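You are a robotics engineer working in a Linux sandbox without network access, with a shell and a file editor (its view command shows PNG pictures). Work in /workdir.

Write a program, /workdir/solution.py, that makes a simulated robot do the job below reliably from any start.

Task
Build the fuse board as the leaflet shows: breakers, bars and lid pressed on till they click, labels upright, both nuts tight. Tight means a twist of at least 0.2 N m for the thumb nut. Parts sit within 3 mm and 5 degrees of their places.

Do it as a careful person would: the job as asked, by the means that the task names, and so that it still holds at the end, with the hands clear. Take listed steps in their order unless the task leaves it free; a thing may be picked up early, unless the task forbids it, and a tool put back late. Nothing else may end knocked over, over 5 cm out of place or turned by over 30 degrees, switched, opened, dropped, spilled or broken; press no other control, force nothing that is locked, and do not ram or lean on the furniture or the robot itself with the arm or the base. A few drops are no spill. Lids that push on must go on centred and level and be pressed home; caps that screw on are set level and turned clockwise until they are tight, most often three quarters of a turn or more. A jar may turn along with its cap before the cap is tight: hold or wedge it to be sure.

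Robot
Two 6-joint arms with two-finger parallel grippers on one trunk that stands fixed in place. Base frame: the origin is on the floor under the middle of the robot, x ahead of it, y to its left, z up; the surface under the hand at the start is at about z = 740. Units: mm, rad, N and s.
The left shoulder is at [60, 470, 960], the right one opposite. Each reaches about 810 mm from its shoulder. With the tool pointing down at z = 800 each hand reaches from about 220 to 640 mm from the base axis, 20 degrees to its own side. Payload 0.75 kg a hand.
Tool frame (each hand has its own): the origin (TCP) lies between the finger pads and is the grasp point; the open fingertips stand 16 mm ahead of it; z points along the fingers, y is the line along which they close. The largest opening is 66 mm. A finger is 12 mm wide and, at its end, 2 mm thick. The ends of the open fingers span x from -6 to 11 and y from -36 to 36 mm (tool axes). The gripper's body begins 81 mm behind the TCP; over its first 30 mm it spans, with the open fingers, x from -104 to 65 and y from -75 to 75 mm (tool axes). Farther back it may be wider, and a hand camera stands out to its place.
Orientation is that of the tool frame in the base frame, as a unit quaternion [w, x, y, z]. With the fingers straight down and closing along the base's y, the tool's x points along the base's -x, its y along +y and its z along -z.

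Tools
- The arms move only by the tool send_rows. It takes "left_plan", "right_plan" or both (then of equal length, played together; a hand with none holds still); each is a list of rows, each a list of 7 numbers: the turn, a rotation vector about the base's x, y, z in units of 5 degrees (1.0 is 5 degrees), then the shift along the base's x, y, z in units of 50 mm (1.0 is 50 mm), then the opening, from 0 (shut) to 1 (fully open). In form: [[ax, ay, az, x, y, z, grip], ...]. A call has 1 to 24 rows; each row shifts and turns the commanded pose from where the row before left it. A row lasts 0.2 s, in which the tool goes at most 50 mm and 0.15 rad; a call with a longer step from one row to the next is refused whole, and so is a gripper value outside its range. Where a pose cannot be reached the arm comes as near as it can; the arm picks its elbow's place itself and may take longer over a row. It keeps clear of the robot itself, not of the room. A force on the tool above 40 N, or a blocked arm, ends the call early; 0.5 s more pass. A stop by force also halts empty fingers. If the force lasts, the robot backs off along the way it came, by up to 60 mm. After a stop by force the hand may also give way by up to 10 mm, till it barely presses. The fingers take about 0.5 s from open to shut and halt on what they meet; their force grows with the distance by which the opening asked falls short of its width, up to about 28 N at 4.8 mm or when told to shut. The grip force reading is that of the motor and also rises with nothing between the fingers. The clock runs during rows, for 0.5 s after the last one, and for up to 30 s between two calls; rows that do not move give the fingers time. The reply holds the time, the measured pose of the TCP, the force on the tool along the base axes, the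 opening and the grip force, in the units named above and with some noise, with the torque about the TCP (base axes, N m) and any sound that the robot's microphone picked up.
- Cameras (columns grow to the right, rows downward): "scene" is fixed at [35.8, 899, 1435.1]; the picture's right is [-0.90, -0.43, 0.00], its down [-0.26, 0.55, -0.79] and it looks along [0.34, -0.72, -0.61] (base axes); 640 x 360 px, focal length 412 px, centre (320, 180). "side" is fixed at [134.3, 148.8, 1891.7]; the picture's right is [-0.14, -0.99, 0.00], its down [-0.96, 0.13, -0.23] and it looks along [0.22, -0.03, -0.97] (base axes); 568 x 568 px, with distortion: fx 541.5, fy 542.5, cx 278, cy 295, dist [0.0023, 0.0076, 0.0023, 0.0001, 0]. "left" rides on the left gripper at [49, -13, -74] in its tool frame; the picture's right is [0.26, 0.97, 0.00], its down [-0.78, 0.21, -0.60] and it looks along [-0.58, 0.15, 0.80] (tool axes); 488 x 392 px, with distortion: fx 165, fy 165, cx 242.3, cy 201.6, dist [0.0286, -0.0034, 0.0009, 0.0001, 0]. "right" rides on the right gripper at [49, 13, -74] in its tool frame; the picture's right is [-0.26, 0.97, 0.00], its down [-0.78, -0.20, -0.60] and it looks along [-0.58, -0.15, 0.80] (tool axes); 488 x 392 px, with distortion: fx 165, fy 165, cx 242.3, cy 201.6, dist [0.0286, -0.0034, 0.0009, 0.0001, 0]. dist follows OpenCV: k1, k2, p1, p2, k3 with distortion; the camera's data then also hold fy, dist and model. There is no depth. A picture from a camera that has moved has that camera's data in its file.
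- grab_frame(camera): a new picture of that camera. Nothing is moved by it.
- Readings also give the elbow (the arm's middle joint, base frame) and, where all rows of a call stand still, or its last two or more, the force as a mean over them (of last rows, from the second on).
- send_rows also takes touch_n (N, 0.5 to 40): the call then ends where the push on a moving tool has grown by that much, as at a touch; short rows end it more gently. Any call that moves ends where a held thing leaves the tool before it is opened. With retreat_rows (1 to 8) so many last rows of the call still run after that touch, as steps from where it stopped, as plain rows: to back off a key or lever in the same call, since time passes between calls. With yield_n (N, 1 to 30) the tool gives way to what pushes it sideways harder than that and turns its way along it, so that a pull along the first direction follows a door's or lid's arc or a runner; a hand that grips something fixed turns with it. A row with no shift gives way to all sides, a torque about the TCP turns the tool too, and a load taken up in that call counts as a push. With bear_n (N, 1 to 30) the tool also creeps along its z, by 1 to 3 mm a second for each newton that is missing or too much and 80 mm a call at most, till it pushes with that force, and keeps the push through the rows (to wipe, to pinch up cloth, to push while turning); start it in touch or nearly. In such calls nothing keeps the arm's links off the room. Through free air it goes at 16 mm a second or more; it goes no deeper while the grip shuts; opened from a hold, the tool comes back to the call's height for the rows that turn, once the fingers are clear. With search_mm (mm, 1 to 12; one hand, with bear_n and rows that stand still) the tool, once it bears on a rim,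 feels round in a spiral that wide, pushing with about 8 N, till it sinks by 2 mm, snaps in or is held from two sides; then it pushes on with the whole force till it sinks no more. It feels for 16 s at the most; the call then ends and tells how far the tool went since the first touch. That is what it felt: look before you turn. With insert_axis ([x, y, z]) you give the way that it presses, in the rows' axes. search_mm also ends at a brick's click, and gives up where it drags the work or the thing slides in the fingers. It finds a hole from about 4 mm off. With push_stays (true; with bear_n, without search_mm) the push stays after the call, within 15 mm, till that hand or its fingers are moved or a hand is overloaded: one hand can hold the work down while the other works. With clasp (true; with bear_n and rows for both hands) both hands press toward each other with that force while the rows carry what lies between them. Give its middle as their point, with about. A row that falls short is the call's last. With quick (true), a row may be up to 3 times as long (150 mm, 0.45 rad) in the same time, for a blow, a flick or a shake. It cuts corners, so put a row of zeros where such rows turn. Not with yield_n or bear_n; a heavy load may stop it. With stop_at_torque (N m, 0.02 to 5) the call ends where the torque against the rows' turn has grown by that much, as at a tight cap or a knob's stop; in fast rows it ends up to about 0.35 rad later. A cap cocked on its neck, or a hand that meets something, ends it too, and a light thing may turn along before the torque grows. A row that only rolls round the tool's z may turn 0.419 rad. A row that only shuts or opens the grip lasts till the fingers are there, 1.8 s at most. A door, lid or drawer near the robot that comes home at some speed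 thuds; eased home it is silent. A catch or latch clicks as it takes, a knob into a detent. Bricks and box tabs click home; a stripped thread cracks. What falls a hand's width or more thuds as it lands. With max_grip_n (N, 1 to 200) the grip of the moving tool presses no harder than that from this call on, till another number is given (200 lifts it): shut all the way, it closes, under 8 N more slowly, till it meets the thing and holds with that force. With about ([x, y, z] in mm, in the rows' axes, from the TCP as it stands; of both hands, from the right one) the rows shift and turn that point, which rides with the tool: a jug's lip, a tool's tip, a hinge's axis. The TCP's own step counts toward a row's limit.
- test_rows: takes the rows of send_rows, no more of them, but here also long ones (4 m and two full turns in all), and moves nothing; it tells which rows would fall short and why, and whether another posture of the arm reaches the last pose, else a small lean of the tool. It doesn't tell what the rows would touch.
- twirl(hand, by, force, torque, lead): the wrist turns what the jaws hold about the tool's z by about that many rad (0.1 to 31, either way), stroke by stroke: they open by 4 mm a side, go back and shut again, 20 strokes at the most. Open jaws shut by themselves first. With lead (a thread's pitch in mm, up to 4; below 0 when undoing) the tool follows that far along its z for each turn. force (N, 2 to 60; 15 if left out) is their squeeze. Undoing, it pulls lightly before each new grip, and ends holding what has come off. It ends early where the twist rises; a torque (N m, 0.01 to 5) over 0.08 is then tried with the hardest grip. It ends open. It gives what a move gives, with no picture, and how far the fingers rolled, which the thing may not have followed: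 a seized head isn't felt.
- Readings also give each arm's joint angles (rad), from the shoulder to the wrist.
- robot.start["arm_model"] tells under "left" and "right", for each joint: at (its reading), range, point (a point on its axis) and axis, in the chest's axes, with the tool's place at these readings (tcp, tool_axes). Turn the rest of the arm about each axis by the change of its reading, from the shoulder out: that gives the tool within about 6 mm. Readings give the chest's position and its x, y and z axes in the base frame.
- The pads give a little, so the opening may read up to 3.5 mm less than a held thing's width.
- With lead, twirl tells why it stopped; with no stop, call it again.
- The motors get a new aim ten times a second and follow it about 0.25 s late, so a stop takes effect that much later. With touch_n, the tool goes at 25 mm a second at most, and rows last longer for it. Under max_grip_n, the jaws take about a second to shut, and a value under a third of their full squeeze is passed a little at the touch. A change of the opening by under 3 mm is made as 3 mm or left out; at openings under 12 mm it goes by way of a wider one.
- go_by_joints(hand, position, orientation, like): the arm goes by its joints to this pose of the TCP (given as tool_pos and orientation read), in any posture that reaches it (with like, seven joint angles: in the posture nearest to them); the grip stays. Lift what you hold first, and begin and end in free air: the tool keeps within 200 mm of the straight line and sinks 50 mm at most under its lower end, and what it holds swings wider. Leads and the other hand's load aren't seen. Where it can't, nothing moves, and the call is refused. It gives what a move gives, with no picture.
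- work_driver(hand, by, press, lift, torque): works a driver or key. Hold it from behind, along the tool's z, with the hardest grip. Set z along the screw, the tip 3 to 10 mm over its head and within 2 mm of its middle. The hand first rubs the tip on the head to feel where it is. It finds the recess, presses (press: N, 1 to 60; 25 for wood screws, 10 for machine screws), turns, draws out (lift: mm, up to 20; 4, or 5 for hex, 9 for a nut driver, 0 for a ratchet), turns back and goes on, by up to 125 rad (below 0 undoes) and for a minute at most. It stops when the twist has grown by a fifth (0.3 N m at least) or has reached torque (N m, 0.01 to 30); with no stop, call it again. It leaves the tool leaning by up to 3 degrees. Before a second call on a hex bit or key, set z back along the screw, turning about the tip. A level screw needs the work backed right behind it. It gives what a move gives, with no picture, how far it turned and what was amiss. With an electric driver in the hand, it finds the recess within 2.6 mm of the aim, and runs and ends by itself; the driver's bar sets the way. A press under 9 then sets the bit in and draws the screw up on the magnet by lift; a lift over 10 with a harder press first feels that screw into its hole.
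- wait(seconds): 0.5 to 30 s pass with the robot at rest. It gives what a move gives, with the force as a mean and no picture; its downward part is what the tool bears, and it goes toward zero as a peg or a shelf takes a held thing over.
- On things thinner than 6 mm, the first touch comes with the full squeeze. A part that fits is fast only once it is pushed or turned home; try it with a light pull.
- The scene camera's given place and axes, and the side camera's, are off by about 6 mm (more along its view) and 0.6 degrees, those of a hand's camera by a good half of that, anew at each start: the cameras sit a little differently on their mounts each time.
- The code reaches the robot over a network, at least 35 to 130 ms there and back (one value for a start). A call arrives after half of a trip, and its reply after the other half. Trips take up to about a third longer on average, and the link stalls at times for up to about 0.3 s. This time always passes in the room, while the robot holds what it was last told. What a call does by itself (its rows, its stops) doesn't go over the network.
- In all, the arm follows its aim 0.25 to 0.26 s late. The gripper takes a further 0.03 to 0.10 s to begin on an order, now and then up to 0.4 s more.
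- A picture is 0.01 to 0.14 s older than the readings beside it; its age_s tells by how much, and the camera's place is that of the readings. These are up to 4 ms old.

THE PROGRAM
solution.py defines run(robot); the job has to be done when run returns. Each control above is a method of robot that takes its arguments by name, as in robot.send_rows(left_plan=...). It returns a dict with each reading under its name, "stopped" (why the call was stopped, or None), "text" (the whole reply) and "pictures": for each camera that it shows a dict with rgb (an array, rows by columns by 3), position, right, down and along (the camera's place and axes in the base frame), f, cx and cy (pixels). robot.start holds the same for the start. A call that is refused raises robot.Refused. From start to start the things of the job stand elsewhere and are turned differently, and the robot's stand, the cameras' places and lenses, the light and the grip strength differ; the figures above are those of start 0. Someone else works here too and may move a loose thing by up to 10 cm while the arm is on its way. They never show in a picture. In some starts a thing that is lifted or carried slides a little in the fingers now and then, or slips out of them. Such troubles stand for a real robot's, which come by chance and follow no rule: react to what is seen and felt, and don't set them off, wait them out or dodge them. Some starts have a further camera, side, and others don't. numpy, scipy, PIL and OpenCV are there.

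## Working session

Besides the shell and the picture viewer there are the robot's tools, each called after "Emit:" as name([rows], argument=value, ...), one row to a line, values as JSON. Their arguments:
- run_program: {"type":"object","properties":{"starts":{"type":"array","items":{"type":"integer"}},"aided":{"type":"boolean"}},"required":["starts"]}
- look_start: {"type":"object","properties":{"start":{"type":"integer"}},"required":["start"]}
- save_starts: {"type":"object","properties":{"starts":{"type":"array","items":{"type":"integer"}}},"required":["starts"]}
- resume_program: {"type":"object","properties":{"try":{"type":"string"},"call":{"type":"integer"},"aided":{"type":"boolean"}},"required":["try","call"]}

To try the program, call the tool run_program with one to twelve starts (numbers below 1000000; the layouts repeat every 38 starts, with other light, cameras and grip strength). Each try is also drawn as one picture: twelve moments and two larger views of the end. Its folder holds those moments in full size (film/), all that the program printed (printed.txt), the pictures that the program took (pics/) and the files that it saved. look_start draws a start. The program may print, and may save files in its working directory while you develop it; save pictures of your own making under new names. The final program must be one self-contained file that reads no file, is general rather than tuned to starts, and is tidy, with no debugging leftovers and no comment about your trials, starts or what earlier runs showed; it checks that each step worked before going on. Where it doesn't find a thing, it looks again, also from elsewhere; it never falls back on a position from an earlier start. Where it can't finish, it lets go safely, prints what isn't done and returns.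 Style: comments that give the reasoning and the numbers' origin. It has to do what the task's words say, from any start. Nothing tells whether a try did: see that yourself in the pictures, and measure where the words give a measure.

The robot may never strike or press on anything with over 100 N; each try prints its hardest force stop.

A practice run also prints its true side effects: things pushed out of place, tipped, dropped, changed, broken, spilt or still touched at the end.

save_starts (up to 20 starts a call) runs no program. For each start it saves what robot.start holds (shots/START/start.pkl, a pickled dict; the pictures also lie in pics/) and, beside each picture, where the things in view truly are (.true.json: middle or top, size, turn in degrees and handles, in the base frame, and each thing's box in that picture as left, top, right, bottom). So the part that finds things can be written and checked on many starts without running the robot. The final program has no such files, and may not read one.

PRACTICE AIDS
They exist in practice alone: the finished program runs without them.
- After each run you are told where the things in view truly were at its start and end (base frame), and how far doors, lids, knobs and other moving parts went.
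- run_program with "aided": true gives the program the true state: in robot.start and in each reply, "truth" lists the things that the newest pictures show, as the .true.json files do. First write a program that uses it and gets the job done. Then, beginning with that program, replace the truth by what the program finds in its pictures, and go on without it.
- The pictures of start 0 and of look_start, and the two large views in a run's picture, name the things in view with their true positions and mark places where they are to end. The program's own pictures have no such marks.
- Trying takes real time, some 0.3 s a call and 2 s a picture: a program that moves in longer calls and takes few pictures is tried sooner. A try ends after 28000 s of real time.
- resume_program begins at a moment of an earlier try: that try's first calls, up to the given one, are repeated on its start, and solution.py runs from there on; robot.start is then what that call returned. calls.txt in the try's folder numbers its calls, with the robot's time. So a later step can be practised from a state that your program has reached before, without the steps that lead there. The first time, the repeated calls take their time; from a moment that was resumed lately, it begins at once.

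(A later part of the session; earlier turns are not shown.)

```bash
cd /workdir; wc -l src/*; cat src/70_job.py
```

```text
    84 src/10_base.py
   118 src/20_shape.py
   122 src/25_parts.py
   286 src/30_sight.py
   133 src/35_belief.py
   119 src/40_arm.py
   179 src/45_scene.py
   296 src/47_find.py
    61 src/48_room.py
   207 src/50_motion.py
   235 src/60_plan.py
   734 src/70_job.py
  2574 total


# ---------------------------------------------------------------- the job

# By kind, in mm over the seat: where it is lined up; for each rim on its way, where it can catch on it and below
# which it is past it; and where the fingers must have room to let it go. Then whether it clicks.
Fit = collections.namedtuple('Fit', 'over rims loose clicks')
FITS = {'grommet': Fit(45, [(23, 16)], 2, False), 'comb': Fit(42, [(8.3, 6)], 6, True),
        'sleeve': Fit(75, [(53, 49)], 2, False), 'cover': Fit(45, [(13, 6.5)], 2, False),
        'nut': Fit(35, [(10.6, 9.6)], 7, False), 'lid': Fit(36, [(5.1, 8)], 2, True),
        **{kind: Fit(34, [(8.8, 6.5)], 3, True) for kind in ('neutral', 'earth')},
        **{kind: Fit(85, [(33.3, 28), (7.4, 7.4)], 2, True) for kind in MODULES}}
# A module passes its first rim this far aside, clear of its neighbour and of the comb's trough.
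MODULE_ASIDE = np.array([2, -3, 0])
# Breakers click at about 20 N, the bars, the comb and the lid at 25 N. Friction in the joints takes a third off
# these pushes, and the robot stops by itself at 40 N.
PUSHES = 12, 20, 28, 36, 44, 52
# Shut on nothing, the jaws read less than this; the thinnest hold is 7 mm.
EMPTY = 3
# The nuts' thread: its pitch in mm, and the turns from where a nut stands on its end till it is tight.
PITCH, NUT_TURNS = 1.2, 6.1
# At full stretch the arms are too weak to click a bar in. They are strong enough if the housing is no further
# ahead than this, and either in front of the robot's middle or at least so far to one side.
NEAR_X, NEAR_Y = 530, 100
# The places on the mat at which the first pictures are aimed, then those for a further search.
SURVEY = ([('right', x, y) for x, y in ((0, -400), (-200, -400), (-200, -180), (-40, -200))]
          + [('left', x, y) for x, y in ((-70, 60), (-200, 70), (-200, 330), (0, 330))])
BEAT = np.array([(x, y, 0) for x in (-220, -70, 80) for y in (-400, -250, -90, 70, 230, 390)], float)


def way_out(T):
    """As near to straight up as the open fingers can go without brushing what is between them."""
    return unit(Z - T[:3, 1] * T[2, 1])


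def groove_shade(view, grommet):
    """How bright the middle of a grommet's top is beside its flanges: 1.05 or more, but 0.85 in the groove that
    only its underside has."""
    strips = np.array([[(x, y, 22.4) for y in range(-8, 9)] for x in (-4.2, 0, 4.2)])
    left, middle, right = view.read(view.project(place(grommet.T, strips))).mean(2)
    return np.median(2 * (middle + 0.5) / (left + right + 1))


def misfit(part, seat):
    """How far a part is from its seat: across and upward in mm, and in degrees."""
    shift = part.middle - place(seat.T, part.shape.middle)
    return norm(shift[:2]), shift[2], norm(gap(nearest_alike(part.kind, part.T, seat.T), seat.T)[3:]) / DEG


class Job:
    def __init__(self, robot):
        self.robot, self.scene = robot, Scene(robot.start)
        self.belief, self.housing = self.scene.belief, self.scene.housing
        self.arms = {name: Arm(robot, self.scene, name) for name in self.scene.hands}
        self.parked, self.in_hand, self.chances = set(), None, 0

    @property
    def sky(self):
        """The room for long moves: above all that may stand on the table."""
        return Room(self.scene.hazards + [Thing('clutter', np.eye(4))])

    @property
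    def clicked(self):
        """Whether a click was heard since this step began."""
        return any(arm.clicks for arm in self.arms.values())

    # ------------------------------------------------------------ moving about

    def park(self, arm):
        if arm.name not in self.parked:
            arm.travel(self.scene.base.T @ pose(DOWN, (300, -450 * arm.tool.side, 1030)), self.sky, OPEN)
            self.parked.add(arm.name)

    def use(self, name):
        """An arm to work with, once the other is out of its way."""
        self.park(self.arms['left' if name == 'right' else 'right'])
        self.parked.discard(name)
        return self.arms[name]

    # ------------------------------------------------------------ looking

    def view_from(self, point, sight, charge, name=None):
        """Takes a hand, the named one if it can, to where a point lies at sight in its frame. Returns its arm."""
        planner = Planner(self.scene)
        wanted = [other == name if name else other not in self.parked for other in planner.names]
        name, T = planner.pointing(point, sight, OPEN, charge - np.c_[wanted] * (20 if name else 2))
        arm = self.use(name)
        arm.travel(T, self.sky, OPEN)
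        return arm

    def view_of(self, point, heading, name=None):
        """A view from 180 mm above, with the camera facing about that way."""
        return self.view_from(point, Z * 180, 3 * ATTITUDES[:, :2, 0] @ (np.cos(heading), np.sin(heading)), name)

    def view_aslant(self, point, name):
        """A close view between the open fingers, about 50 degrees off the vertical."""
        sight = np.array([-35, 0, 55])
        return self.view_from(point, sight, 25 * np.abs(ATTITUDES[:, 2] @ unit(sight) + 0.65), name)

    def survey(self):
        scene, shots, evidence = self.scene, [], []
        for name, arm in self.arms.items():
            scene.see(arm.hand, self.robot.start['pictures'][name])
            arm.sync()
        for name, x, y in SURVEY:
            arm = self.view_of(np.array([x, y, 0]), 0, name)
            picture = self.robot.grab_frame(camera=arm.name)['pictures'][arm.name]
            scene.see(arm.hand, picture)
            shots.append((arm.hand, arm.tool.q, picture))
        # The first pictures are fitted once more with all that the later ones taught about the arms.
        for hand, q, picture in shots:
            hand.tool.q = q
            view = scene.see(hand, picture).view
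            view.freeze()
            evidence.append(Evidence(view))
        for arm in self.arms.values():
            arm.note(arm.reply)
        scene.surveyed = True
        Search(scene, evidence).find(scene.parts)
        self.seek(scene.parts, np.array([80, -330, 0]), 3, evidence)

    def seek(self, parts, near, views, evidence=()):
        """Looks for lost parts from ever new places, beginning near a point."""
        evidence, near = list(evidence), np.zeros(3) if near is None else near * (1, 1, 0)
        places = [near, near] + 2 * list(BEAT[np.argsort(norm(BEAT - near, axis=1))])
        for k, point in enumerate(places[:views]):
            if all(part.local is not None for part in parts):
                return
            try:
                view = self.view_of(point, 2.4 * k + dice.normal(0, 0.3)).look().view
            except Trouble:
                continue
            view.freeze()
            evidence.append(Evidence(view))
            if len(evidence) > 1:
                Search(self.scene, evidence[-4:], fallen=True).find(self.scene.lost)

    def retrieve(self, part):
        """Seeks a lost part where it was last seen, then where it may have been taken for another, then all over."""
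        self.seek([part], part.last, 2)
        for other in self.scene.loose:
            if part.local is None and other.local is not None and TELLTALE[other.kind] == TELLTALE[part.kind]:
                with contextlib.suppress(Trouble):
                    self.revisit(other)
                self.seek([other], other.last, 2)
        self.seek([part], part.last, 2 + 2 * len(BEAT))

    def search(self, view, unknown):
        """A search in one view for some parts, with all other things in their places."""
        search = Search(self.scene, [Evidence(view)], fallen=True)
        search.explain([thing for thing in self.scene.things if thing not in unknown])
        return search

    def look(self, arm):
        """Takes a picture. Parts that are lost, or have gone from their places, are sought in it."""
        edges = arm.look()
        doubtful = [part for part in self.scene.loose if part is not self.in_hand
                    and edges.agreement(part)[1] < 0.25 * edges.agreement(part)[0] - 5]
        if doubtful or self.scene.lost:
            search = self.search(edges.view, doubtful)
            for part in doubtful:
                if search.judge(part)[0] < -CLEAR_GAIN:
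                    part.lose()
            search.find(self.scene.lost, (0.55,))
        return edges

    def confirm(self, part, edges, *guesses):
        """Seeks a part in a picture: where it is thought to be, then at some other poses, then all over."""
        search = self.search(edges.view, [part])
        if part.local is None:
            return search.find([part])
        T, before = part.T, self.belief.memory()
        share, (gain, area, _, _) = edge_share(part, edges.agreement(part)), search.judge(part)
        plausible = gain > 0 and (search.likeliest(part) == T).all()
        if plausible and share > 0.5:
            return
        # With its paint there but few of its edges, it stays where it is unless it fits clearly better elsewhere.
        least = share + 0.08 if plausible and gain > 0.25 * area and share > 0.25 else 0
        part.lose()
        if not any(search.judge(Thing(part.kind, guess))[0] > 0 and search.take(part, guess, max(least, 0.45))
                   for guess in (T, *guesses)):
            search.find([part], sorted({max(bar, least) for bar in BARS}, reverse=True))
        if least and part.local is None:
            self.belief.recall(before)

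    def revisit(self, part):
        """Goes to look at a part. Tells whether it is where it was thought to be."""
        T = part.T
        self.belief.loosen(part, spreads(2, 3))
        self.confirm(part, self.look(self.view_of(part.middle, dice.uniform(0, 7))))
        return part.local is not None and norm(gap(T, nearest_alike(part.kind, part.T, T)) / spreads(4, 8)) < 1

    def check_hold(self, arm):
        """Looks how the part now lies in the fingers. That it has slid far is believed only if it fits clearly better."""
        part, belief = arm.hand.held, self.belief
        if arm.hand.opening < EMPTY:
            raise Trouble(f'the {part.kind} is no longer in the hand')
        belief.loosen(part, spreads((0.7, 0.2, 0.7), (0.6, 1.2, 0.6)), PADS)
        edges = self.look(arm)
        (shown, matched), before = edges.agreement(part), belief.memory()
        if matched < 0.6 * shown:
            belief.loosen(part, spreads((5, 1.5, 5), (3, 9, 3)), PADS)
            belief.seek(edges.view, self.scene.things, [part], 0.8)
            shown, again = belief.fit([edges.view], self.scene.things, [part])[0].agreement(part)
            if again < max(1.5 * matched + 5, 0.45 * shown):
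                belief.recall(before)
        return edges.view

    def touched(self, arm):
        """A push bends the arm in ways that its readings don't tell. The mat can slide, and the housing on it."""
        self.belief.loosen(arm.tool, np.repeat([0, 0.003], 6))
        self.belief.loosen(self.scene.base, spreads((0.4, 0.4, 0), (0, 0, 0.04)))
        self.belief.loosen(self.housing, spreads((0.3, 0.3, 0), (0, 0, 0.1)))

    # ------------------------------------------------------------ picking and placing

    def grip(self, arm, T, width, room):
        """Comes down to T from above it and shuts the jaws on something so wide."""
        leeway = room.leeway(T[None], np.array([min(width + PLAY, OPEN)]))[0]
        # The spare room is shared between the fingers' insides and outsides.
        opening, height = width + PLAY + (0, 2, 4, 7, 10)[leeway], (arm.tool.T - T)[:3, 3] @ way_out(T)
        arm.line(shifted(T, way_out(T) * 0.75 * height), speed=10, opening=opening)
        arm.settle(T)
        blocked = norm(gap(arm.tool.T, T)[:3]) > 4.5
        if not blocked:
            arm.jaws(0)
        # The pads give by up to 3.5 mm.
        if blocked or not -5 < arm.hand.opening - width < 3:
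            self.withdraw(arm, opening, room)
            raise Trouble('the fingers missed their hold')

    def withdraw(self, arm, opening, room):
        arm.jaws(opening)
        arm.line(arm.above(arm.tool.T, room, HOVER, way_out(arm.tool.T)), speed=16)

    def pick(self, leg):
        arm, part = self.use(leg.hand), leg.part
        part.local = leg.start
        # Unless this leg works, another grasp is liked better next time.
        part.failed.append((leg.hand, leg.grasp))
        T = part.T @ leg.grasp
        arm.travel(arm.above(T, Planner(self.scene, part).room, HOVER, way_out(T)), self.sky, OPEN)
        self.belief.loosen(part, spreads((2, 2, 0), (0, 0, 3)))
        self.confirm(part, self.look(arm))
        if part.local is not None:
            part.local = nearest_alike(part.kind, part.T, leg.start)
        if part.local is None or (np.abs(gap(T, part.T @ leg.grasp)) > spreads(10, 12)).any():
            raise Trouble(f'the {part.kind} is not where it was')
        room = Planner(self.scene, part).room
        self.grip(arm, part.T @ leg.grasp, leg.width, room)
        # The jaws bring the part to their middle and square to the pads; along them it stays as it lay.
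        planned, axis = leg.grasp @ pose(p=PADS), leg.grasp[:3, 1]
        shift, turn = gap(planned, inv(part.T) @ arm.tool.T @ pose(p=PADS)).reshape(2, 3)
        part.local = pose(p=PADS) @ inv(nudged(planned, np.r_[shift - axis * (axis @ shift), axis * (axis @ turn)]))
        part.parent, arm.hand.held = arm.tool, part
        self.belief.admit(part, spreads((0.8, 0.4, 0.8), (0.6, 1, 0.6)), PADS)
        return arm, room

    def release(self, arm, room, spare):
        part = arm.hand.held
        with contextlib.suppress(Stop):
            arm.press(arm.tool.T, 0, rows=2, rest=0)
        part.local, part.parent, arm.hand.held = part.T, self.scene.bench, None
        self.belief.admit(part, spreads(1.5, 3))
        self.withdraw(arm, arm.hand.opening + spare, room)

    def put(self, arm, spot, room):
        part = arm.hand.held
        arm.travel(arm.above(spot @ inv(part.local), room, 25), self.sky)
        self.check_hold(arm)
        if Planner(self.scene, part).room.headroom(place(spot, part.shape.skin), 0, 0) < -3:
            raise Trouble(f'the place for the {part.kind} is taken')
        arm.line(*shifted(spot, np.outer((15, -1.5), Z)) @ inv(part.local), speed=9, touch=True)
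        if part.middle[2] - place(spot, part.shape.middle)[2] > 5:
            raise Trouble(f'something is under the {part.kind}')
        self.release(arm, room, PLAY + 4)
        part.local = room.settle(part.shape, SET_DOWN.get(part.kind, UPRIGHT), part.T[None])[0]
        self.belief.admit(part, RESTING)

    def carry(self, leg):
        """Takes a part to another place on the mat."""
        before, self.in_hand = self.in_hand, leg.part
< truncated lines 297-467 >
...igh as the arm reaches. Returns where the way down begins."""
            aside = MODULE_ASIDE * module
            height = next((h for h in range(fit.over, int(fit.rims[0][0]) + 18, -4) if arm.reaches(at(h, 1.5 * aside))),
                          fit.rims[0][0] + 18)
            arm.travel(at(height, 1.5 * aside), self.sky)
            view = check()
            # Should the light mislead, the grommet is turned back, since it has to look darker each time.
            if part.kind == 'grommet' and groove_shade(view, part) < 0.95 - 0.13 * part.upsets:
                part.local, part.upsets = part.local @ overturned('grommet'), part.upsets + 1
                raise Trouble('the grommet is upside down')
            return at(height - 8, aside)

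        def dip(start, entry, shift):
            arm.line(start, at(entry + 10, shift), speed=12)
            check()
            arm.line(at(entry + 5, shift), speed=4)
            if norm((off() - shift)[:2]) > 1.1:
                arm.line(at(entry + 3, shift), speed=4)
            arm.line(at(entry + 1, shift), at(max(entry - 10, 2 if module else -1), shift), speed=4, touch=True)

        def sink():
            """The rest of the way from below the last rim. Tells whether the part may be let go."""
            if off()[2] > 9 and not module:
                arm.line(at(off()[2] - 4), at(-1), speed=6, touch=True)
            if module and not -1.5 < off()[1] < 2.5:
                return False
            # The comb is held off its middle, so it is pressed in later, as is what overloaded the arm before.
            if fit.clicks and part.kind != 'comb' and off()[2] < 10 and not overloaded:
                self.push(arm, at(0))
            elif off()[2] > 2:
                arm.press(shifted(at(0), Z * off()[2]), 5)
            # A module that goes down without a click has slid out of its slot along the rail.
            if module and not self.clicked and off()[2] < 1.5 and abs(off()[1]) > 1.2:
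                return False
            if part.shape.radius > 25 and not self.clicked:
                # With one end caught, a long part turns in the fingers, which then go down as if it were in.
                self.touched(arm)
                check()
            return off()[2] < max(fit.loose + 1.5, 6.5 * module, 5) and norm(gap(part.T, seat.T)[3:5]) * part.shape.radius < 2.5

        # The arm is too soft to slide a part about on a rim, so one that catches is lifted and tried again.
        rims, aim, misses, overloaded = [], np.zeros(3), 0, False
        while not self.clicked:
            if misses > 13:
                raise Trouble(f'the {part.kind} does not go into its seat')
            try:
                if rims:
                    start = shifted(arm.tool.T, Z * max(rims[0][0] + 8 - off()[2], 1))
                else:
                    rims, start = list(fit.rims), line_up()
                (entry, inside), shift = rims[0], aim + MODULE_ASIDE * (len(rims) > 1)
                dip(start, entry, shift)
                # Heights are known only to a millimetre or two, so the bound gives a little with every miss.
                if off()[2] < inside + 0.2 * misses:
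                    if len(rims) > 1:
                        rims, aim = rims[1:], np.zeros(3)
                        continue
                    if sink():
                        break
                # A caught part slides a little. The next try starts half that way back, and further out on a spiral.
                spiral = spin(2, 2.4 * misses) @ X * 0.45 * np.sqrt(misses + 1)
                aim, misses = spiral + np.clip(shift - off(), -3, 3) * (0.5, 0.5, 0), misses + 1
                # It may also have turned between the pads, and has so for sure if it stands well over the rim.
                misses += 3 * (off()[2] > entry + 5)
                self.belief.loosen(part, spreads(0, (0, 100 / part.shape.radius, 0)), PADS)
            except Stop:
                rims, misses, overloaded = [], misses + 5, True
            self.touched(arm)
        self.release(arm, room, PLAY + 1)

    def thumb(self, part):
        """Presses a part that lies in its seat with the shut fingertips. Returns the arm that did it."""
        top = (4, 0, NOSE_TOP) if part.kind in MODULES else (0, 0, 2 * part.shape.middle[2])
        planner = Planner(self.scene)
        name, T = planner.pointing(place(part.T, top) + Z * 5, FINGERTIP, 0, 0, rise=30, pushing=2)
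        arm, grasp = self.use(name), inv(part.T) @ shifted(T, -Z * 5)
        arm.travel(arm.above(T, planner.room, 20), self.sky, 0)
        self.look(arm)
        with contextlib.suppress(Stop):
            arm.line(shifted(part.T @ grasp, Z * 12), part.T @ grasp, speed=7, touch=True)
            self.push(arm, shifted(part.T @ grasp, -Z * 5), PUSHES if FITS[part.kind].clicks else PUSHES[:1])
            arm.press(arm.tool.T, 0, rows=2, rest=0)
        arm.line(arm.above(arm.tool.T, planner.room, HOVER), speed=16)
        self.belief.loosen(part, spreads((0.5, 0.5, 3), 2))
        return arm

    def lies_in(self, arm, part, seat):
        """Looks whether a part that was let go is over its seat and below the rim."""
        self.confirm(part, self.look(arm), shifted(seat.T, Z * FITS[part.kind].loose))
        if part.local is None:
            raise Trouble(f'the {part.kind} is not to be seen at its seat')
        if misfit(part, seat)[1] > (9.5 if part.kind == 'nut' else 1):
            # A picture from above tells little of heights.
            self.belief.loosen(part, spreads((0, 0, 1.5), 0))
            self.look(self.view_aslant(part.middle, arm.name))
        across, up, turn = misfit(part, seat)
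        return across < 4.5 and turn < 14 and up < FITS[part.kind].rims[-1][1] + 1.5

    def wring(self, arm, nut, poses, pause):
        """Turns a nut through some poses, 5 degrees apart, and counts the signs running that it is tight: a twist
        of 0.12 N m more than on the free nut, one of 0.24 more, and pads that roll aside on it."""
        start, signs = place(arm.tool.T, PADS), nut.signs
        # A tight nut may roll out of the pads, which ends the move.
        nut.signs += 1
        # A push helps the thread to catch, and later keeps the hand from lifting the housing.
        force, speed = -Z * (4 if nut.turns < 1.5 else 2.5), 44 if poses[0, 2, 2] < -0.99 else 34
        arm.follow(arm.tool.joints(poses), speed, pause, opening=0, force=force, touch=True)
        if abs(arm.hand.opening - NUT_WIDTH) > 3:
            raise Trouble('the fingers have lost the nut')
        twist, rolled = arm.twist - np.median(nut.torques), norm((place(arm.tool.T, PADS) - start)[:2]) > 3
        new = sum(map(int, (twist > 0.12, twist > 0.24, rolled and not pause)))
        nut.signs, nut.torques = (signs + new) * (new > 0), nut.torques + [arm.twist]
        nut.local = shifted(nut.local, -Z * PITCH * len(poses) / 72 * (nut.turns < NUT_TURNS))
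        nut.turns += len(poses) / 72

    def bout(self, arm, nut, stroke):
        """Turns a nut by about two turns, stroke by stroke, or till there are three signs that it is tight."""
        begun = nut.turns
        while True:
            poses = stroke()
            late = nut.signs or nut.turns + len(poses) / 72 > NUT_TURNS - 0.5
            if late:
                arm.jaws(0)
                if abs(arm.hand.opening - NUT_WIDTH) > 3:
                    raise Trouble('the fingers missed the nut')
            # Near the end it goes by 25 degrees at a time, and after each sign the fingers take a fresh hold.
            for piece in np.array_split(np.arange(1, len(poses)), (len(poses) - 1) // 5 if late else 1):
                self.wring(arm, nut, poses[piece], 0 if late else 2)
                if nut.signs:
                    break
            if nut.signs >= 3 or nut.turns > begun + 1.9:
                return
            arm.follow(arm.tool.joints(stroke()[piece[-1]::-1]), 44, pause=2, rest=0, opening=NUT_OPENING)

    def screw(self, nut, seat):
        """Turns a nut down on its stud, with a look before each bout. Tells whether it is tight."""
        planner = Planner(self.scene, nut)
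        name, poses = planner.strokes(seat.T)
        arm, poses = self.use(name), inv(seat.T) @ poses

        def stroke():
            return shifted(seat.T @ poses, Z * np.clip(misfit(nut, seat)[1], 0, 8))

        while nut.signs < 3 and nut.turns < NUT_TURNS + 1.5:
            arm.travel(arm.above(stroke()[0], planner.room, 25), self.sky, NUT_OPENING)
            self.touched(arm)
            self.belief.loosen(nut, spreads((0.3, 0.3, 0.7), 0))
            if self.search(self.look(arm).view, [nut]).judge(nut)[0] < -CLEAR_GAIN and nut.turns < 4:
                nut.local, nut.parent, nut.turns = None, self.scene.bench, None
                raise Trouble('the nut has fallen off its stud')
            arm.line(shifted(stroke()[0], Z * 15), speed=12)
            arm.settle(stroke()[0])
            try:
                self.bout(arm, nut, stroke)
            finally:
                self.withdraw(arm, NUT_OPENING, planner.room)
        hard, nut.signs = nut.signs >= 3, 0
        if hard and nut.turns > NUT_TURNS - 0.7:
            return True
        # The count and the twist disagree, so its height decides. If it stays down however far the hand turns,
        # then weak pads slip on it.
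        self.belief.loosen(nut, spreads((0, 0, 4), 0))
        self.look(self.view_aslant(nut.middle, name))
        up = misfit(nut, seat)[1]
        nut.turns, nut.downs = NUT_TURNS - max(up, 0) / PITCH, nut.downs + (up < 1.5)
        if up > 6 and not hard:
            # It has not caught the thread.
            nut.local, nut.parent, nut.turns = nut.T, self.scene.bench, None
            self.belief.admit(nut, spreads(2, 3))
        return up < 1.5 and (hard or nut.downs > 1)

    def finish(self, arm, part, seat):
        """Checks a part that was let go at its seat, and does what is left to do. Tells whether it is home."""
        for presses in range(3):
            if self.clicked or not self.lies_in(arm, part, seat):
                return self.clicked
            across, up, turn = misfit(part, seat)
            if part.kind == 'nut':
                # From now on it is only turned: to pull at it would lift the housing.
                part.local, part.parent, part.turns = shifted(seat.local, Z * 7.5), self.housing, 0
                self.belief.admit(part, spreads((0.3, 0.3, 1), 0.5))
                return self.screw(part, seat)
            down = up < (1.8 if part.kind == 'grommet' else 2.5) and turn < min(5, 3 / part.shape.radius / DEG)
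            if down and not FITS[part.kind].clicks:
                return True
            # What a press has not helped is taken out again. The cover is open where the thumb would press.
            if presses == (2 if FITS[part.kind].clicks and not down else 1) or part.kind in ('cover', 'sleeve'):
                break
            arm = self.thumb(part)
        if part.kind == 'grommet' and 1.8 < up < 5:
            # Its groove is 3 mm deep, so it stands on its head.
            part.local = part.T @ overturned('grommet')
        return False

    # ------------------------------------------------------------ the steps

    def plan(self, parts, seat):
        fit = FITS[parts[0].kind]
        for skews in SKEWS:
            leg = min((Planner(self.scene, part).first_leg(shifted(seat.T, Z * fit.loose), fit.over, fit.clicks, skews)
                       for part in parts), key=lambda leg: leg.cost)
            if np.isfinite(leg.cost):
                break
        return leg

    def candidates(self, kind):
        """The part that was begun with, or else all of its kind that aren't built in; sought if none is known."""
        parts = [self.in_hand] if self.in_hand else [p for p in self.scene.parts if p.kind == kind and p.seat is None]
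        if all(part.local is None for part in parts):
            self.retrieve(parts[0])
        return [part for part in parts if part.local is not None]

    def advance(self, parts, seat):
        """Takes one of some like parts one leg further. Tells whether it is then home."""
        if parts[0].turns is not None:
            return self.screw(parts[0], seat)
        if self.chances and misfit(parts[0], seat)[0] < 10:
            # It was left at its seat when something went wrong, and may only need a press.
            chances, self.chances = self.chances, self.chances - 1
            home = self.finish(self.view_of(parts[0].middle, chances * 2), parts[0], seat)
            self.chances = 0
            return home
        leg = self.plan(parts, seat)
        if not np.isfinite(leg.cost):
            self.make_room(leg.part, seat)
            return False
        part = self.in_hand = leg.part
        if not leg.last:
            self.carry(leg)
            return False
        arm, room = self.pick(leg)
        seat = Frame(nearest_alike(part.kind, seat.local, inv(self.housing.T) @ leg.goal), self.housing)
        self.chances = 2
        self.insert(arm, seat, room)
        home, self.chances = self.finish(arm, part, seat), 0
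        return home

    def mount(self, kind, seat):
        """One step of the leaflet. Tells whether it is done."""
        self.in_hand, self.chances = None, 0
        for arm in self.arms.values():
            arm.clicks = 0
        for _ in range(16):
            parts = self.candidates(kind)
            if not parts:
                print(f'No {kind} is to be seen.')
                break
            try:
                home = self.advance(parts, seat)
            except Trouble as trouble:
                print(f'{kind}: {trouble}')
                self.recover()
                home = self.clicked
            if home:
                part = self.in_hand
                part.local, part.parent, part.seat = seat.local, self.housing, seat
                self.belief.admit(part, spreads((0.5, 1, 0.5), 0.5))
                return True
        return False

    def build(self):
        left, scene = list(SEATS), self.scene
        try:
            self.survey()
            x, y, z = home = inv(scene.base.T)[:3, 3]
            aside = 0 if abs(y) < NEAR_Y / 4 else np.sign(y) * max(abs(y), NEAR_Y)
            self.move_mat(self.housing, np.array([min(x, NEAR_X), aside, z]))
            while left and self.mount(left[0][0], Frame(left[0][1], self.housing)):
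                left.pop(0)
            # The mat goes back where it was, by a fin of the cover if that is on.
            self.move_mat(next((thing for thing in scene.built if thing.kind == 'cover'), self.housing), home)
        except Trouble as trouble:
            print(trouble)
        for arm in self.arms.values():
            self.let_go(arm)
            with contextlib.suppress(Trouble):
                self.park(arm)
        print('Not done: ' + ', '.join(kind for kind, _ in left) if left else 'The fuse board is built.')


def run(robot):
    Job(robot).build()
```

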